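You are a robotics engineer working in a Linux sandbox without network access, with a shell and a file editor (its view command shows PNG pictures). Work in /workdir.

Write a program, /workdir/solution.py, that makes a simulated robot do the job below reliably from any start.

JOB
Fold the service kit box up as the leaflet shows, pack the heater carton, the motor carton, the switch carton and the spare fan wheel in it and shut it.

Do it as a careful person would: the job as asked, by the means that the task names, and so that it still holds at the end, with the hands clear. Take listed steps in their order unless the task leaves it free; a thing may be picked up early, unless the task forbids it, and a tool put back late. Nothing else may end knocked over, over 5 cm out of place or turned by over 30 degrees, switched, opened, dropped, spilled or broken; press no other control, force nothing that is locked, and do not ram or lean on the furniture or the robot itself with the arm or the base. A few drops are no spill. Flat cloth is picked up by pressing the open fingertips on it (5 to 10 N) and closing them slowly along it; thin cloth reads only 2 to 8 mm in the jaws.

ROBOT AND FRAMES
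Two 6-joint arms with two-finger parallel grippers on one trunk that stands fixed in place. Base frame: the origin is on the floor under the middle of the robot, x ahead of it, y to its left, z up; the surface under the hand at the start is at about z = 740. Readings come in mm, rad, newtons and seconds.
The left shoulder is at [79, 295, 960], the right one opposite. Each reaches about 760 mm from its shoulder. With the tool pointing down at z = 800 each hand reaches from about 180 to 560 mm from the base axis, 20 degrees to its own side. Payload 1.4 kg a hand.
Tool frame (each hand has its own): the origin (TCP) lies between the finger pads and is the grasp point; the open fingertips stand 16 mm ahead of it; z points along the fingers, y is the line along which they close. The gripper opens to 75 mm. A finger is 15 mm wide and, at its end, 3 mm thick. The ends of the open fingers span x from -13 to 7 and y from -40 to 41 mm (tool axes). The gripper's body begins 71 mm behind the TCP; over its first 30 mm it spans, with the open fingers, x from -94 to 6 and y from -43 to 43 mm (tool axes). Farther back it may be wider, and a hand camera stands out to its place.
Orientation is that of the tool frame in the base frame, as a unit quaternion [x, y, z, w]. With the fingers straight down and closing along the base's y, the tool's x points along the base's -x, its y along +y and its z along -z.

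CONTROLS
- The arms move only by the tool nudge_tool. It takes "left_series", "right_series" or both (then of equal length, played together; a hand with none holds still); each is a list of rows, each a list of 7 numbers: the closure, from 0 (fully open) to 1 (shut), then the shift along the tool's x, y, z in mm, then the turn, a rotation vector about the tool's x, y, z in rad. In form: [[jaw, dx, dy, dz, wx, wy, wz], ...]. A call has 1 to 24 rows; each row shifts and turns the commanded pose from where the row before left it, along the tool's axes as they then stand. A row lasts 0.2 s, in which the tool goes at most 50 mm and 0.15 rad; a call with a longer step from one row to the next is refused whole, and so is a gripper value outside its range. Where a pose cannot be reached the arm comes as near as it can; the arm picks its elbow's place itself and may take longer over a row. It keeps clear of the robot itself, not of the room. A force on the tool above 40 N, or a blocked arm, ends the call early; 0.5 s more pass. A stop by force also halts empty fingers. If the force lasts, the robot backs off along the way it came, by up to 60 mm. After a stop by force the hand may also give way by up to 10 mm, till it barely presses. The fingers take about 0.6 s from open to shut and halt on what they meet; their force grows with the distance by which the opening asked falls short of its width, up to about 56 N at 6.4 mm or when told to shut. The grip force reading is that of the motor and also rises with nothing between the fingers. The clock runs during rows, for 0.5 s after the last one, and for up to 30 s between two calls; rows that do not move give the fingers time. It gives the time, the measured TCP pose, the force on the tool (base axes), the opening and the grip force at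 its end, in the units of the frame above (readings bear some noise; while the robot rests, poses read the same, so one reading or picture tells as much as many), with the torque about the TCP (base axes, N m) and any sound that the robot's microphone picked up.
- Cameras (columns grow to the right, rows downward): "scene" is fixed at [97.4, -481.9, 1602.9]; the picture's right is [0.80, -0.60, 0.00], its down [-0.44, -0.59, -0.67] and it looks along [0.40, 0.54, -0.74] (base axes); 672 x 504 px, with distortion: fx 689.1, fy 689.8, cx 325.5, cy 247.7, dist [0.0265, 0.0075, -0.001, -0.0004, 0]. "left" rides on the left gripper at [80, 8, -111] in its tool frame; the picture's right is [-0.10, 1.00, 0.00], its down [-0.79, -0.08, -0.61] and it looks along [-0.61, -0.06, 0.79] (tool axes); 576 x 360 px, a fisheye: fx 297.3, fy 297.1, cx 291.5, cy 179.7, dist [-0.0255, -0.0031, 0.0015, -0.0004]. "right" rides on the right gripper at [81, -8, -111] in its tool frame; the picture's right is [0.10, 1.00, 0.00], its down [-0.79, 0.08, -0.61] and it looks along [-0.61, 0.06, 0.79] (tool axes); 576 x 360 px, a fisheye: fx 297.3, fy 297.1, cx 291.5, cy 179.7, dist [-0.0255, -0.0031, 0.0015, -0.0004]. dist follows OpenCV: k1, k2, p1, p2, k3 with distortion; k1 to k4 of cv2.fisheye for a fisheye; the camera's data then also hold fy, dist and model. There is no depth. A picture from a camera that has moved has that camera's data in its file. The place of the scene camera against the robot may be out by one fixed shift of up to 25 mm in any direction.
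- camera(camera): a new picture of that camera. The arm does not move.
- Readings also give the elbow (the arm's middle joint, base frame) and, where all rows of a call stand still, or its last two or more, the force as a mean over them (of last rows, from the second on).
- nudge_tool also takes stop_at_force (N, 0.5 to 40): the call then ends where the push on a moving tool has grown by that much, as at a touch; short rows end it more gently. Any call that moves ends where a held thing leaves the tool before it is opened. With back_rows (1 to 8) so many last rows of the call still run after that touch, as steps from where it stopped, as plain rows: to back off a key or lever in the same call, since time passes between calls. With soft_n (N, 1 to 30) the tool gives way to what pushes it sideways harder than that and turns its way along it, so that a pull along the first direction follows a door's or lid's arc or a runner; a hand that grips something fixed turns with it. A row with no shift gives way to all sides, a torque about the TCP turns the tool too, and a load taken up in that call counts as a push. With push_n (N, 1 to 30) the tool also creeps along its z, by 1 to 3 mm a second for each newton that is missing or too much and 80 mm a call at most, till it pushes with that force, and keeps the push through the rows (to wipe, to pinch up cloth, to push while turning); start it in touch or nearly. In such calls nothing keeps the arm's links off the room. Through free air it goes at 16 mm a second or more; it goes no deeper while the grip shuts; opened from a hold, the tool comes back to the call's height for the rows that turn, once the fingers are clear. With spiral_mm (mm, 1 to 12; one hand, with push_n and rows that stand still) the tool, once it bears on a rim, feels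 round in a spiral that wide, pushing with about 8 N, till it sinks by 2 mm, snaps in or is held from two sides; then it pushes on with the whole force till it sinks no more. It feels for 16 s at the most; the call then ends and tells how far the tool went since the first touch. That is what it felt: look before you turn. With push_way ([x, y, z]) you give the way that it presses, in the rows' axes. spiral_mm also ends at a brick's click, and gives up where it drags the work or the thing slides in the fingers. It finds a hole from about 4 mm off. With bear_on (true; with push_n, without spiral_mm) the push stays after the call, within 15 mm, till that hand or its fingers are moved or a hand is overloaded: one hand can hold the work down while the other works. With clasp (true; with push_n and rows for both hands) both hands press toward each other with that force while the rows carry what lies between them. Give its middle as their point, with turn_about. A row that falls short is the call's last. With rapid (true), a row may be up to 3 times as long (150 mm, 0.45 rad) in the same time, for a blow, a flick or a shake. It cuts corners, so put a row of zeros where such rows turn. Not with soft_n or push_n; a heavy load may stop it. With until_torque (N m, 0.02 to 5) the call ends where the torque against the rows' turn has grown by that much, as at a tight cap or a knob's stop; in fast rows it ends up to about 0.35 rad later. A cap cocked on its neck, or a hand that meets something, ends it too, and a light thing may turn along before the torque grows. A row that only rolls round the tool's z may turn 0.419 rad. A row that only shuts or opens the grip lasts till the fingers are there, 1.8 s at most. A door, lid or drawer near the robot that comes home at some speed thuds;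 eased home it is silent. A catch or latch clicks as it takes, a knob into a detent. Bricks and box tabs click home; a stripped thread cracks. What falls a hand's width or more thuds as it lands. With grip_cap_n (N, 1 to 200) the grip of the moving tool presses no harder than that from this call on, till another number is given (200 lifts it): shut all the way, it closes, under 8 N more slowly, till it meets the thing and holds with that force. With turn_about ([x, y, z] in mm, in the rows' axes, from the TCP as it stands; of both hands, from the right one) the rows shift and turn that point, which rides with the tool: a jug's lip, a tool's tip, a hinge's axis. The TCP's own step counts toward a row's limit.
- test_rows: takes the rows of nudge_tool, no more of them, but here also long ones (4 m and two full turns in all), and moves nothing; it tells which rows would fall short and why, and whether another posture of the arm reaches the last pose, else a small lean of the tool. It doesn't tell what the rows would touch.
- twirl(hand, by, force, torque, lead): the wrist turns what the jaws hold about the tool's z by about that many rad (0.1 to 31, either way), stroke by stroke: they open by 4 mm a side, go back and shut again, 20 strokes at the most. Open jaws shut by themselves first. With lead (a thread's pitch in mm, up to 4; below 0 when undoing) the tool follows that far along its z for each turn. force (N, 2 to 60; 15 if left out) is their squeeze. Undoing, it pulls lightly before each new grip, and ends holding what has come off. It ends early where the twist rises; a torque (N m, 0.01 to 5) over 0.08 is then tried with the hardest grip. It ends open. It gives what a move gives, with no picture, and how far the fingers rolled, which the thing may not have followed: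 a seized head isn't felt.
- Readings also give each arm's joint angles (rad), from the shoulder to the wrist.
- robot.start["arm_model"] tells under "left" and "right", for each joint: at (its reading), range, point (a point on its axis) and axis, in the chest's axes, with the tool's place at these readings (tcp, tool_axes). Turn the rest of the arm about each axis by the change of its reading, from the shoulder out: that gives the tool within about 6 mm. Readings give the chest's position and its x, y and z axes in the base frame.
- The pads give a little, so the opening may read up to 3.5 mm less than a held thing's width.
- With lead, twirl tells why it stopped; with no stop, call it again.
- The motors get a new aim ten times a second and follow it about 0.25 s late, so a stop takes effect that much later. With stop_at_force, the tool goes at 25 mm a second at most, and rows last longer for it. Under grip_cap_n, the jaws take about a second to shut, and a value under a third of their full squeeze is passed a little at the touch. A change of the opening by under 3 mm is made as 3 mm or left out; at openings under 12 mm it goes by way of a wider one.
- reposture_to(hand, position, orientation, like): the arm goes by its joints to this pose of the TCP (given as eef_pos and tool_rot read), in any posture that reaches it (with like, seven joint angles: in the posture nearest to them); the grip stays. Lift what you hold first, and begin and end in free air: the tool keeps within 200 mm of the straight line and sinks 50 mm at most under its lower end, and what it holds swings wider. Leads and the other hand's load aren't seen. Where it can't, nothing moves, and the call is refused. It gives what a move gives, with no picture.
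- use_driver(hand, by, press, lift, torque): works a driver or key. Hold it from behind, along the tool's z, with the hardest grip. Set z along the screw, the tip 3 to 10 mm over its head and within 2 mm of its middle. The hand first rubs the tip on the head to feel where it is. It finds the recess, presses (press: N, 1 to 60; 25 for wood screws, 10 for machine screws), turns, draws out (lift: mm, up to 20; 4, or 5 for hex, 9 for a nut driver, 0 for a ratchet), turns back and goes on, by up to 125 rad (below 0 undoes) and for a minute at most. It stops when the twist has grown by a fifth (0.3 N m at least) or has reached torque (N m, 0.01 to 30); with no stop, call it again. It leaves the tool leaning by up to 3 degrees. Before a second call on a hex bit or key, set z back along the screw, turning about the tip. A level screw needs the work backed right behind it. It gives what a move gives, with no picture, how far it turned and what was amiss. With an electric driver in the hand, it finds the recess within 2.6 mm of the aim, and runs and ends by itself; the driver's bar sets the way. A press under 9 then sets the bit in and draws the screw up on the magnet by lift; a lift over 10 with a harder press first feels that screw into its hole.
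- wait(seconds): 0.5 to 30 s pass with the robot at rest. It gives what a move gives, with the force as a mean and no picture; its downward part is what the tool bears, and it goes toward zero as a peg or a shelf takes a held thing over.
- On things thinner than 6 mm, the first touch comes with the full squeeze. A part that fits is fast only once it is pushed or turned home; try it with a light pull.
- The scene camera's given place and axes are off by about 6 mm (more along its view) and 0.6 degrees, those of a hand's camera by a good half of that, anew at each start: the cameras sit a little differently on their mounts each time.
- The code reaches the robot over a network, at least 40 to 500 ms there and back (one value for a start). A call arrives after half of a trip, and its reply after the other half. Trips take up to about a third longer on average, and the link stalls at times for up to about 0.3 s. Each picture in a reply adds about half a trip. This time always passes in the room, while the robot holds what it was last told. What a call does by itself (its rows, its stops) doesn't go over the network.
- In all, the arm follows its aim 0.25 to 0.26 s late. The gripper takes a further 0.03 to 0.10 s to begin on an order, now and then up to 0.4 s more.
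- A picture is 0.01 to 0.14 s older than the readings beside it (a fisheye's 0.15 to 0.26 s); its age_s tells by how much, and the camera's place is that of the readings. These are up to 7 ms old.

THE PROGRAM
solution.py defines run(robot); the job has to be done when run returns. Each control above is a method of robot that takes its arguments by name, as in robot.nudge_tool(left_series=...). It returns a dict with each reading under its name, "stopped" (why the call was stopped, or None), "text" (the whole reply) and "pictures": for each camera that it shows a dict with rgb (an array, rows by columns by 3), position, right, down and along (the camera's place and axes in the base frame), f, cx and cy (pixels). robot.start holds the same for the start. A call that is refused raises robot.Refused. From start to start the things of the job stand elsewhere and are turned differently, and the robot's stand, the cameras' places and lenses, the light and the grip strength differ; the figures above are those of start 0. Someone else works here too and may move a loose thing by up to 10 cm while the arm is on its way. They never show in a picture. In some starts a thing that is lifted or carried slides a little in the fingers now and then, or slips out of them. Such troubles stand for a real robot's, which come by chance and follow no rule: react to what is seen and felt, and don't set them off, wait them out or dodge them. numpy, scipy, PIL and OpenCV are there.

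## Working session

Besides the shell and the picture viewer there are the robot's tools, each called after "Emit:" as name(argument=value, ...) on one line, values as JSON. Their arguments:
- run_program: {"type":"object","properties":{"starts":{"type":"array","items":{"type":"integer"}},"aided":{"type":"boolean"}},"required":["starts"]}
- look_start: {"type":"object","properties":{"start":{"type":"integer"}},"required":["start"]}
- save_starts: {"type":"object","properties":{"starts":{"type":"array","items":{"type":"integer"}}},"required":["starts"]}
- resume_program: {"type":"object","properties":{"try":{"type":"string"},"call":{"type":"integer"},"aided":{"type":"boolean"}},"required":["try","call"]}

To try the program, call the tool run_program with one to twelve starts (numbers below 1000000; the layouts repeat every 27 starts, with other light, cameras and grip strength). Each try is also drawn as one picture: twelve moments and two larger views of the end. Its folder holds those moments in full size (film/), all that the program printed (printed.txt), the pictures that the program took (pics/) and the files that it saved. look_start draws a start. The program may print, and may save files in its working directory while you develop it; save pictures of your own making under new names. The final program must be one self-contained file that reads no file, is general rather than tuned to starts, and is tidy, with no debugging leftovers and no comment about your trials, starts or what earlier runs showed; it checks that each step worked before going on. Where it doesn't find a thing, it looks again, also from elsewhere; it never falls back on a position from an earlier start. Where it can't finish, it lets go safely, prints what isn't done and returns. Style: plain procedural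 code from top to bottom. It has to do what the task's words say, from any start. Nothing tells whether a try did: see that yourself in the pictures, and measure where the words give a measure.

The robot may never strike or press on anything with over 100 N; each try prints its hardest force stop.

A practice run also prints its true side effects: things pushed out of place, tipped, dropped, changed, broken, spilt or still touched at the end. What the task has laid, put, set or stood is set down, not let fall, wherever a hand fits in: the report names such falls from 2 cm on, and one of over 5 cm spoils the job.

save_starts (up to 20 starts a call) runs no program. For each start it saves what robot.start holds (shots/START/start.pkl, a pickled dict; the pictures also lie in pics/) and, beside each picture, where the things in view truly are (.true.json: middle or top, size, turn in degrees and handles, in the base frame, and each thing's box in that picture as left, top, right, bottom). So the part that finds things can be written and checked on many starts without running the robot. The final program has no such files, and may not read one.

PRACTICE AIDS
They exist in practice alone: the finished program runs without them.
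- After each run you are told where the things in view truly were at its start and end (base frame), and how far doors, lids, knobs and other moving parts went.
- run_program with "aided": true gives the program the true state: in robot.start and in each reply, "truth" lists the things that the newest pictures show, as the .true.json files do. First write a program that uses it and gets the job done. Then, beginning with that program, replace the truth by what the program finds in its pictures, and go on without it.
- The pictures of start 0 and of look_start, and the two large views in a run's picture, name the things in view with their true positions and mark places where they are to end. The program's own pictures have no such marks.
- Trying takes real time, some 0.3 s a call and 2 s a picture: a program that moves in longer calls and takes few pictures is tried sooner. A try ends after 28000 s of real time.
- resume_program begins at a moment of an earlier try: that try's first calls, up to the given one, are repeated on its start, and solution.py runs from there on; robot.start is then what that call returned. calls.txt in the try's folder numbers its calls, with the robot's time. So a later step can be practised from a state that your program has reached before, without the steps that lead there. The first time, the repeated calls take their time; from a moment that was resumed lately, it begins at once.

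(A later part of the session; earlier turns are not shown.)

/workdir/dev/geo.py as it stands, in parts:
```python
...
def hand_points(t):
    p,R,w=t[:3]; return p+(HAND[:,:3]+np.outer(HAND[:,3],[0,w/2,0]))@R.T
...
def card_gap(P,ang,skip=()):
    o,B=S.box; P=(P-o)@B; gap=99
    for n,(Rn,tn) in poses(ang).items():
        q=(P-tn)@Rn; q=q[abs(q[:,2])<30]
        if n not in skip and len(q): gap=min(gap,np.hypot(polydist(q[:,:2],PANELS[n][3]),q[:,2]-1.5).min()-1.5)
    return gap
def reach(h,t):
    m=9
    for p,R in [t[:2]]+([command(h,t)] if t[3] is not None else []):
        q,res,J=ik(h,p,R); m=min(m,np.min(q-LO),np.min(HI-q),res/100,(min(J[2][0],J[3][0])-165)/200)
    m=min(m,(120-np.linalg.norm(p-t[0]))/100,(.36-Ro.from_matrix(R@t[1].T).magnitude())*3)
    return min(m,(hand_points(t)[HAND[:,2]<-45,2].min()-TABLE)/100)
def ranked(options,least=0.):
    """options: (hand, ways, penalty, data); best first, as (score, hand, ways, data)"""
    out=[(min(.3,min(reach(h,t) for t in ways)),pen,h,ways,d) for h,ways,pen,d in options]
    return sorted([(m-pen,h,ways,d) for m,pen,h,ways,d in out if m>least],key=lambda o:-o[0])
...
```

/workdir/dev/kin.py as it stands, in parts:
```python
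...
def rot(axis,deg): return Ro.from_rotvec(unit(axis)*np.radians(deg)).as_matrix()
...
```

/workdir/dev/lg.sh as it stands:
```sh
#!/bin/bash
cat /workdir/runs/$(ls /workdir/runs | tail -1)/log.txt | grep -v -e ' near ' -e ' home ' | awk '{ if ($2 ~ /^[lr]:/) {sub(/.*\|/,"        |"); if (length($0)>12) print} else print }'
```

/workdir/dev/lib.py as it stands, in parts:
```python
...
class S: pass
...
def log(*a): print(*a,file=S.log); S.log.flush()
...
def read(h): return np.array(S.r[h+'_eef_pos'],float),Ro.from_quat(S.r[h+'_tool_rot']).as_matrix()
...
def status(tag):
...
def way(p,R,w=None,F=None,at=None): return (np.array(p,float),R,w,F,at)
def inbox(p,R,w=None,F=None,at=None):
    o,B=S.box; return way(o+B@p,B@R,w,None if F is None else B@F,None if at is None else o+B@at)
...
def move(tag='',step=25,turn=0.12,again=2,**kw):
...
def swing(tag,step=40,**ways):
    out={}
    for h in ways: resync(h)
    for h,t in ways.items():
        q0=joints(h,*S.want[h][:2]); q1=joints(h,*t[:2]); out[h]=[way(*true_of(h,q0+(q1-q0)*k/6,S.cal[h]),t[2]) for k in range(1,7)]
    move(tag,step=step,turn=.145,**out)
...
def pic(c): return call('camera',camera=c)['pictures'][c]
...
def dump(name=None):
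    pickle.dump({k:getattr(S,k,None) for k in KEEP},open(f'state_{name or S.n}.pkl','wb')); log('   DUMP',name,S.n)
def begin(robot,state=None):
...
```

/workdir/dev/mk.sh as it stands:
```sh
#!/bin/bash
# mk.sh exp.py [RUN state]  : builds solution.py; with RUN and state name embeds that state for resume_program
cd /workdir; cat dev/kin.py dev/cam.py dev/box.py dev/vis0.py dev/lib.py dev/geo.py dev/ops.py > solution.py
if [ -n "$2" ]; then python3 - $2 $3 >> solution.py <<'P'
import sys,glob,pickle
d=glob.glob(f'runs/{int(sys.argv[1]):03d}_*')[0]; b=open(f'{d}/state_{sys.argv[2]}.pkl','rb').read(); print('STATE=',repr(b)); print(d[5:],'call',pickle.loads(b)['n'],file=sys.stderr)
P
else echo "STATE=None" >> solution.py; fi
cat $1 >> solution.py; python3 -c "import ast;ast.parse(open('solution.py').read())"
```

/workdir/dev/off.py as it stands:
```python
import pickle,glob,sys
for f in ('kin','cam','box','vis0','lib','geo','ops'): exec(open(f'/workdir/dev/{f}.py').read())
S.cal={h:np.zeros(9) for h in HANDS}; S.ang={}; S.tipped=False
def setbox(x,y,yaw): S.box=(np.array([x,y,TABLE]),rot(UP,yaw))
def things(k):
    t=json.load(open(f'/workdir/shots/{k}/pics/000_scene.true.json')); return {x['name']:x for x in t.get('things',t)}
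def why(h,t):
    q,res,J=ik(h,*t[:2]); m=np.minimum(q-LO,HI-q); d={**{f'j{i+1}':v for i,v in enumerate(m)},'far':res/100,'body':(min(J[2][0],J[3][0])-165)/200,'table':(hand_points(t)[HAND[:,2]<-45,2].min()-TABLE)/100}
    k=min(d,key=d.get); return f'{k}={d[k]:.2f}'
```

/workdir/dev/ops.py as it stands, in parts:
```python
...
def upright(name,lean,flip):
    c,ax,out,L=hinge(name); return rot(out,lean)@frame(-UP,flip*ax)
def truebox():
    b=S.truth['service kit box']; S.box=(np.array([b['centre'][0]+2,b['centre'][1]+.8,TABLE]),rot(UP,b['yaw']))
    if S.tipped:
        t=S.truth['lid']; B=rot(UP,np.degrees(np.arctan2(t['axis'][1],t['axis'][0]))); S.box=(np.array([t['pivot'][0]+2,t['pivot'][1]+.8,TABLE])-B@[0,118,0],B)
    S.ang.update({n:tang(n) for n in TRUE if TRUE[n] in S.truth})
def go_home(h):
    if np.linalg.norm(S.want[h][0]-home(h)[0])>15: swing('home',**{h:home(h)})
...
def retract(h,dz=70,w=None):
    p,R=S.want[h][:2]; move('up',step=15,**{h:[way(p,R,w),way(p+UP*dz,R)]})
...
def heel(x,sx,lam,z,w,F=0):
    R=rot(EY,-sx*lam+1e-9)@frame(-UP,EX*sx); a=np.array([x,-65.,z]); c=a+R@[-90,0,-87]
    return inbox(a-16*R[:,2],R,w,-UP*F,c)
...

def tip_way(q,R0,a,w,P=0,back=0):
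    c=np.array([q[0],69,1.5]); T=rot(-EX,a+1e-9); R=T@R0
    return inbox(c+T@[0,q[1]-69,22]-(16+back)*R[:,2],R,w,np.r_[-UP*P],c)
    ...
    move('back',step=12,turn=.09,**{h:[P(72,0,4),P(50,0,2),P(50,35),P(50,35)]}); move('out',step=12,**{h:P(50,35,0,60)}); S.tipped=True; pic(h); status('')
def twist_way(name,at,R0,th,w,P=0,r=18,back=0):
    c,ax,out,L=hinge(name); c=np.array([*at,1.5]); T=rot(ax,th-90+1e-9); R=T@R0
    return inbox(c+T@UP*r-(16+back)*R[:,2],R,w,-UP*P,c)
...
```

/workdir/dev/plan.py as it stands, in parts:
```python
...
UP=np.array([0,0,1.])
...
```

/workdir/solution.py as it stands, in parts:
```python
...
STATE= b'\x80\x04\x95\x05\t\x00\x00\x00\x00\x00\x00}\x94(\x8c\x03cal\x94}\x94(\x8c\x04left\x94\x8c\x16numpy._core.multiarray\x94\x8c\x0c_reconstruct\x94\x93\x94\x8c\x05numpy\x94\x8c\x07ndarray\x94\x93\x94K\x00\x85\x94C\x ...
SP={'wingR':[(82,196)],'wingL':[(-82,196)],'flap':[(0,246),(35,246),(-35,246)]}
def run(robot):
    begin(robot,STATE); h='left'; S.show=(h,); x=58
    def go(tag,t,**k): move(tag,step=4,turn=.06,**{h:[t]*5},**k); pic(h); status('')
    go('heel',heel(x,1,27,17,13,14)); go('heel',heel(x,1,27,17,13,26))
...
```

```bash
cd /workdir; cat > dev/t6.py <<'E'
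exec(open('/workdir/dev/off.py').read())
S.log=sys.stdout; S.ang=dict(front=90,top=90,inner=90,sideR=89,sideL=89,fearR=90,fearL=90,bearR=80,bearL=80); A0=dict(S.ang)
def tw(x,R0,a,w,P=0,back=0):
    c=np.array([x,69,1.5]); T=rot(-EX,a+1e-9); R=T@R0
    return inbox(c+T@[0,-134.5,24]-(16+back)*R[:,2],R,w,np.r_[-UP*P],c)
for pose in itertools.product((400,450),(0,70,140),(160,180,200)):
    setbox(*pose); out=[]
    for x,l,f in itertools.product((-55,0,40),range(-48,11,8),(1,-1)):
        R0=upright('inner',l,f); ways=[tw(x,R0,a,9,8) for a in (0,50,75,92)]
        g=card_gap(hand_points(tw(x,R0,0,30)),S.ang,('front','top','inner','fearR','fearL'))
        if g>4: out.append((round(min(reach('right',t) for t in ways),2),x,l,f,round(g),ways))
    for o in sorted(out,key=lambda o:-o[0])[:1]: print(pose,*o[:-1],[why('right',t) for t in o[-1]])
E
python3 dev/t6.py
```

```text
(400, 0, 160) -0.28 -55 0 -1 6 ['far=-0.28', 'j5=0.90', 'j5=0.51', 'j4=-0.26']
(400, 0, 180) -0.09 -55 -16 -1 16 ['far=0.14', 'j5=0.92', 'j5=0.47', 'j4=-0.09']
(400, 0, 200) 0.07 -55 -32 -1 19 ['table=0.67', 'j5=0.88', 'j5=0.44', 'j4=0.07']
(400, 70, 160) -0.35 -55 -48 1 4 ['far=0.12', 'j6=0.32', 'j4=0.20', 'j4=-0.35']
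(400, 70, 180) -0.13 -55 -24 -1 20 ['far=-0.13', 'body=1.04', 'j4=0.60', 'j4=-0.08']
(400, 70, 200) 0.15 -55 -32 -1 19 ['far=0.35', 'j5=0.98', 'j5=0.58', 'j4=0.15']
(400, 140, 160) -0.55 -55 -48 1 4 ['far=-0.55', 'j6=0.38', 'body=0.24', 'j4=-0.13']
(400, 140, 180) -0.15 -55 -48 1 4 ['j6=-0.11', 'j6=0.12', 'j4=0.29', 'j4=-0.15']
(400, 140, 200) 0.05 0 -32 -1 20 ['far=0.17', 'body=0.91', 'j4=0.67', 'j4=0.05']
(450, 0, 160) -0.28 -55 -24 -1 20 ['far=-0.10', 'j6=0.98', 'j4=0.41', 'j4=-0.28']
(450, 0, 180) 0.03 -55 -24 -1 20 ['far=0.06', 'j5=1.00', 'j5=0.59', 'j4=0.03']
(450, 0, 200) 0.24 -55 -32 -1 19 ['far=0.58', 'j5=0.85', 'j5=0.42', 'j4=0.24']
(450, 70, 160) -0.22 -55 -48 1 4 ['far=-0.08', 'j6=0.25', 'j4=0.28', 'j4=-0.22']
(450, 70, 180) -0.04 -55 -40 -1 7 ['far=0.04', 'body=1.02', 'j4=0.46', 'j4=-0.04']
(450, 70, 200) 0.25 -55 -40 -1 7 ['far=0.36', 'j5=1.06', 'j5=0.69', 'j4=0.25']
(450, 140, 160) -0.72 -55 -48 1 4 ['far=-0.72', 'j6=0.31', 'j6=0.41', 'j4=-0.04']
(450, 140, 180) -0.16 0 -48 -1 19 ['far=-0.09', 'body=0.68', 'j4=0.32', 'j4=-0.16']
(450, 140, 200) 0.14 0 -40 -1 19 ['far=0.21', 'body=1.01', 'j4=0.64', 'j4=0.14']
```

```bash
cd /workdir; python3 - <<'E'
s=open('/workdir/dev/ops.py').read()
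a=s.index("def tip_way"); b=s.index("def twist_way")
s=s[:a]+'''def box_pose(): o,B=S.box; return np.array([o[0],o[1],np.degrees(np.arctan2(B[1,0],B[0,0]))%360])
def placed(pose): return np.array([pose[0],pose[1],TABLE]),rot(UP,pose[2]+1e-9)
def tip_way(pose,x,R0,a,w,P=0,back=0):
    o,B=placed(pose); c=np.array([x,69,1.5]); T=rot(-EX,a+1e-9); R=B@T@R0
    return way(o+B@(c+T@[0,-134.5,24])-(16+back)*R[:,2],R,w,-UP*P,o+B@c)
def tip_options(h,stations):
    opts=[]
    for x,l,f in itertools.product((-55,0,55),range(-40,41,8),(1,-1)):
        R0=upright('inner',l,f); ways=[tip_way(stations[0][0],x,R0,stations[0][1],30,0,60)]+[tip_way(p,x,R0,a,9,8) for p,a in stations]
        if card_gap(hand_points(tip_way(stations[0][0],x,R0,stations[0][1],30)),S.ang,('front','top','inner','fearR','fearL'))>8: opts.append((h,ways,abs(l)/1000,(x,R0)))
    return ranked(opts,-.1)
def tip_tray(h,stations):
    o=tip_options(h,stations)[0]; x,R0=o[3]; log('tip',round(o[0],2),x); P=lambda st,*a:tip_way(st[0],x,R0,st[1],*a); S.show=(h,); first=stations[0]; last=stations[-1]
    swing('over',**{h:P(first,36,0,60)}); move('down',step=12,**{h:P(first,36)}); move('grip',**{h:[P(first,0)]*3})
    for (p0,a0),(p1,a1) in zip(stations,stations[1:]):
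        move('tip',step=12,turn=.09,**{h:[P((p0+(p1-p0)*k,a0+(a1-a0)*k),0,8*min(1,(a0+(a1-a0)*k)/30)) for k in np.linspace(0,1,5)[1:]]}); pic(h); status('')
    move('free',step=12,**{h:[P(last,0),P(last,20),P(last,36)]}); move('out',step=12,**{h:P(last,36,0,60)}); pic(h); status('')
'''+s[b:]
open('/workdir/dev/ops.py','w').write(s)
E
cat > dev/e1.py <<'E'
SP={'wingL':[(-82,196),(-82,210)],'wingR':[(82,196),(82,210)],'flap':[(0,246),(35,246),(-35,246)]}
def run(robot):
    begin(robot,STATE); h='left'; S.show=(h,); x=58
    def go(tag,t,**k): move(tag,step=4,turn=.06,**{h:[t]*5},**k)
    go('heel',heel(x,1,27,17,13,14)); go('heel',heel(x,1,27,17,13,26))
    for k in range(4):
        go('pump',heel(x,1,27,17,8,27)); c='click' in S.r['text']
        go('pump',heel(x,1,27,17,13,27))
        if c or 'click' in S.r['text']: break
    go('off',heel(x,1,27,23,30,0)); retract(h,80); go_home(h); retract('right',90); go_home('right'); pic('scene'); truebox(); dump('click')
    p0=box_pose(); A=np.array([425,55,200.]); Bp=np.array([400,50,175.])
    tip_tray('right',[(p0,0),((p0+A)/2,30),(A,60),(A,92),(A,70),(Bp,49)]); S.tipped=True; go_home('right'); pic('scene'); truebox(); status(''); log(box_pose()); dump('tipped')
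E
dev/mk.sh dev/e1.py 45 lean
```

```text
045_start5 call 295
```

Emit:
resume_program(try="045_start5", call=295, aided=true)

```text
start 5: the program ran to its end; ended at 684 s after 28 calls; force stops 0; side effects: none; picture: runs/050_start5/film.png
truly, at the start (base frame, mm): service kit box middle [423.0, 6.0, 741.0], turned 172.0 degrees; heater carton middle [442.0, 275.0, 753.0], turned 2.0 degrees; service kit box inside top [422.0, 4.0, 743.0], turned 172.0 degrees; motor carton middle [692.0, 149.0, 753.0], turned -20.0 degrees; switch carton middle [465.0, -357.0, 751.0], turned -180.0 degrees; spare fan wheel middle [513.0, -282.0, 748.0], turned -163.0 degrees; service kit box right side middle [312.0, 20.0, 741.0], turned to 0.0 degrees (shut 90.0, open 0.0); service kit box right front ear middle [325.0, 114.0, 741.0], turned to -0.0 degrees (shut 90.0, open 0.0); service kit box right lid wing middle [299.0, -165.0, 741.0], turned to 0.0 degrees (shut 90.0, open 0.0); service kit box right back ear middle [300.0, -72.0, 741.0], turned to 0.0 degrees (shut 90.0, open 0.0); service kit box lid middle [399.0, -175.0, 741.0], turned to -0.0 degrees (shut 90.0, open 0.0); service kit box back wall middle [410.0, -87.0, 741.0], turned to -0.0 degrees (shut 90.0, open 0.0); service kit box front wall middle [435.0, 99.0, 741.0], turned to -0.0 degrees (shut 90.0, open 0.0); service kit box wall top middle [439.0, 126.0, 741.0], turned to -0.0 degrees (shut 90.0, open 0.0); service kit box lid flap middle [388.0, -258.0, 741.0], turned to 0.0 degrees (shut 90.0, open 0.0); service kit box inner wall middle [442.0, 153.0, 741.0], turned to -0.0 degrees (shut 90.0, open 0.0)
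truly, at the end (base frame, mm): service kit box middle [403.0, 29.0, 781.0], turned 175.0 degrees; heater carton middle [446.0, 262.0, 753.0], turned 4.0 degrees; service kit box inside top [402.0, 27.0, 782.0], turned 175.0 degrees; motor carton middle [692.0, 149.0, 753.0], turned -20.0 degrees; switch carton middle [465.0, -357.0, 751.0], turned -180.0 degrees; spare fan wheel middle [513.0, -282.0, 748.0], turned -163.0 degrees; service kit box lid flap middle [380.0, -223.0, 755.0], turned to 0.2 degrees (shut 90.0, open 0.0); service kit box right lid wing middle [287.0, -134.0, 748.0], turned to 0.2 degrees (shut 90.0, open 0.0); service kit box lid middle [387.0, -140.0, 747.0], turned to 5.2 degrees (shut 90.0, open 0.0); service kit box right front ear middle [349.0, 73.0, 840.0], turned to 89.6 degrees (shut 90.0, open 0.0); service kit box front wall middle [407.0, 71.0, 842.0], turned to 89.7 degrees (shut 90.0, open 0.0); service kit box inner wall middle [406.0, 64.0, 839.0], turned to 104.9 degrees (shut 90.0, open 0.0); service kit box wall top middle [405.0, 54.0, 860.0], turned to 74.0 degrees (shut 90.0, open 0.0); service kit box left lid wing middle [487.0, -152.0, 748.0], turned to 1.4 degrees (shut 90.0, open 0.0); service kit box right side middle [315.0, 23.0, 802.0], turned to 88.7 degrees (shut 90.0, open 0.0); service kit box right back ear middle [337.0, -36.0, 762.0], turned to 83.8 degrees (shut 90.0, open 0.0)
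truly, parts that move: service kit box right side turns from 90 (shut) to 0 (open) degrees: 0 at the start, 0 to 89 on the way, 88.7 at the end; service kit box right front ear turns from 90 (shut) to 0 (open) degrees: -0 at the start, -0 to 90 on the way, 89.6 at the end; service kit box right lid wing turns from 90 (shut) to 0 (open) degrees: 0 at the start, 0 to 0.2 on the way, 0.2 at the end; service kit box right back ear turns from 90 (shut) to 0 (open) degrees: 0 at the start, 0 to 87.7 on the way, 83.8 at the end; service kit box lid turns from 90 (shut) to 0 (open) degrees: -0 at the start, -0 to 21.9 on the way, 5.2 at the end; service kit box back wall turns from 90 (shut) to 0 (open) degrees: -0 at the start, -0.1 to 89.9 on the way, 35.3 at the end; service kit box front wall turns from 90 (shut) to 0 (open) degrees: -0 at the start, -0 to 90.6 on the way, 89.7 at the end; service kit box wall top turns from 90 (shut) to 0 (open) degrees: -0 at the start, -0 to 84.7 on the way, 74 at the end
```

```bash
cd /workdir; dev/lg.sh | grep -v -e ' over ' -e ' up ' -e ' hold ' -e '| err' | cut -c1-170; python3 dev/sheet.py 50 2 1 scene
```

```text
#296 heel l:[53,-67,21] e[-5,-2,4] F[2,-3,17] o12 g4 | 407 30 741 y-169 t0 iwl=118 wt=56
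#297 heel l:[55,-68,17] e[-3,-3,0] F[1,-2,27] o12 g4 |  iwl=106 fwl=90 wt=70 rs=88 ls=88
#298 pump l:[55,-69,17] e[-3,-4,0] F[0,0,27] o9 g31 |  iwl=107 wt=73
#299 pump l:[55,-68,16] e[-3,-3,-1] F[1,-1,27] o13 g0 |  iwl=97 fwl=90 wt=83 rs=89 ls=89
      >> heard: click, click
#300 off l:[56,-67,23] e[-2,-2,0] F[0,0,1] o31 g0 |  fwl=90
   DUMP click 305
tip 0.18 -55
#307 down r:[-53,-67,25] e[2,-1,-1] F[4,2,0] o36 g0 |  
#308 grip r:[-54,-67,25] e[2,-2,0] F[3,1,0] o9 g60 | 406 32 742 y-169 t0 iwl=98
#309 tip r:[-52,-46,78] e[11,3,-11] F[-2,-4,9] o9 g61 | 407 23 775 y-166 t23 iwl=96 fwl=90 wt=85 bwl=19 rbe=78 l=4
#311 tip r:[-86,-2,135] e[-6,4,6] F[9,2,14] o11 g60 | 447 8 813 y-163 t50 iwl=97 wt=83 lbe=81 bwl=28 rbe=81 l=22
        | 445 13 805 y-162 t54 iwl=103 wt=77 lbe=85 bwl=46 rbe=85 l=9
#313 tip r:[-95,73,134] e[-3,6,-1] F[3,2,9] o9 g60 | 456 -22 811 y-161 t90 iwl=105 wt=76 lbe=90 bwl=90 l=5 llw=1
#315 tip r:[-87,22,132] e[-4,6,-4] F[3,3,8] o9 g60 | 448 3 806 y-161 t68 lbe=88 bwl=68 rbe=88
#317 tip r:[-51,-3,113] e[-2,3,-5] F[-3,1,7] o9 g61 | 403 18 792 y175 t48 lbe=86 bwl=48 rbe=86
#319 free r:[-51,-5,115] e[-2,1,-3] F[-1,1,0] o36 g0 | 403 29 781 y175 t35 wt=74 fwl=90 lbe=84 bwl=35 rbe=84
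#320 out r:[-15,24,152] e[-1,-3,-3] F[-2,-1,-1] o36 g0 |  
[405.57724854  42.32498378 174.85723544]
   DUMP tipped 323
2 (504, 1344, 3)
```

View /workdir/v/s.png

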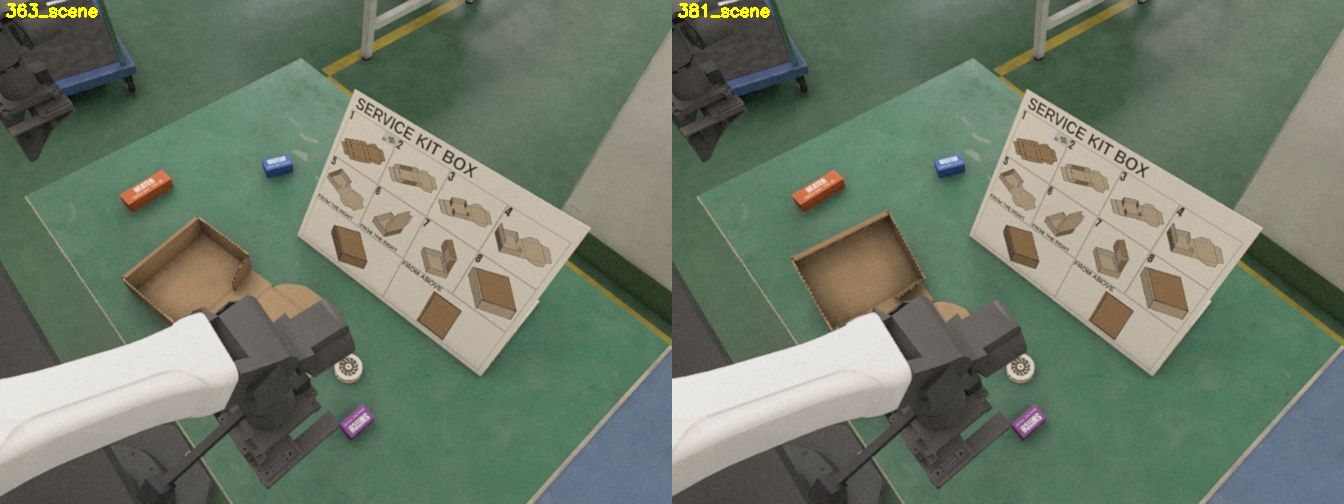

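```bash
cd /workdir; wc -l dev/*.py; cat dev/mk.sh
```

```text
   19 dev/box.py
   36 dev/cam.py
    7 dev/crop.py
   12 dev/e1.py
   20 dev/e2.py
   20 dev/e_scoop1.py
   61 dev/geo.py
   38 dev/kin.py
  147 dev/lib.py
   83 dev/mot.py
    9 dev/off.py
  240 dev/ops.py
   33 dev/p2.py
    8 dev/p3.py
   28 dev/p4.py
   38 dev/p5.py
    5 dev/p6.py
   57 dev/plan.py
   18 dev/sheet.py
   49 dev/t1.py
   17 dev/t2.py
   51 dev/t3.py
   19 dev/t4.py
   11 dev/t5.py
   12 dev/t6.py
   69 dev/vis0.py
 1107 total
#!/bin/bash
# mk.sh exp.py [RUN state]  : builds solution.py; with RUN and state name embeds that state for resume_program
cd /workdir; cat dev/kin.py dev/cam.py dev/box.py dev/vis0.py dev/lib.py dev/geo.py dev/ops.py > solution.py
if [ -n "$2" ]; then python3 - $2 $3 >> solution.py <<'P'
import sys,glob,pickle
d=glob.glob(f'runs/{int(sys.argv[1]):03d}_*')[0]; b=open(f'{d}/state_{sys.argv[2]}.pkl','rb').read(); print('STATE=',repr(b)); print(d[5:],'call',pickle.loads(b)['n'],file=sys.stderr)
P
else echo "STATE=None" >> solution.py; fi
cat $1 >> solution.py; python3 -c "import ast;ast.parse(open('solution.py').read())"
```

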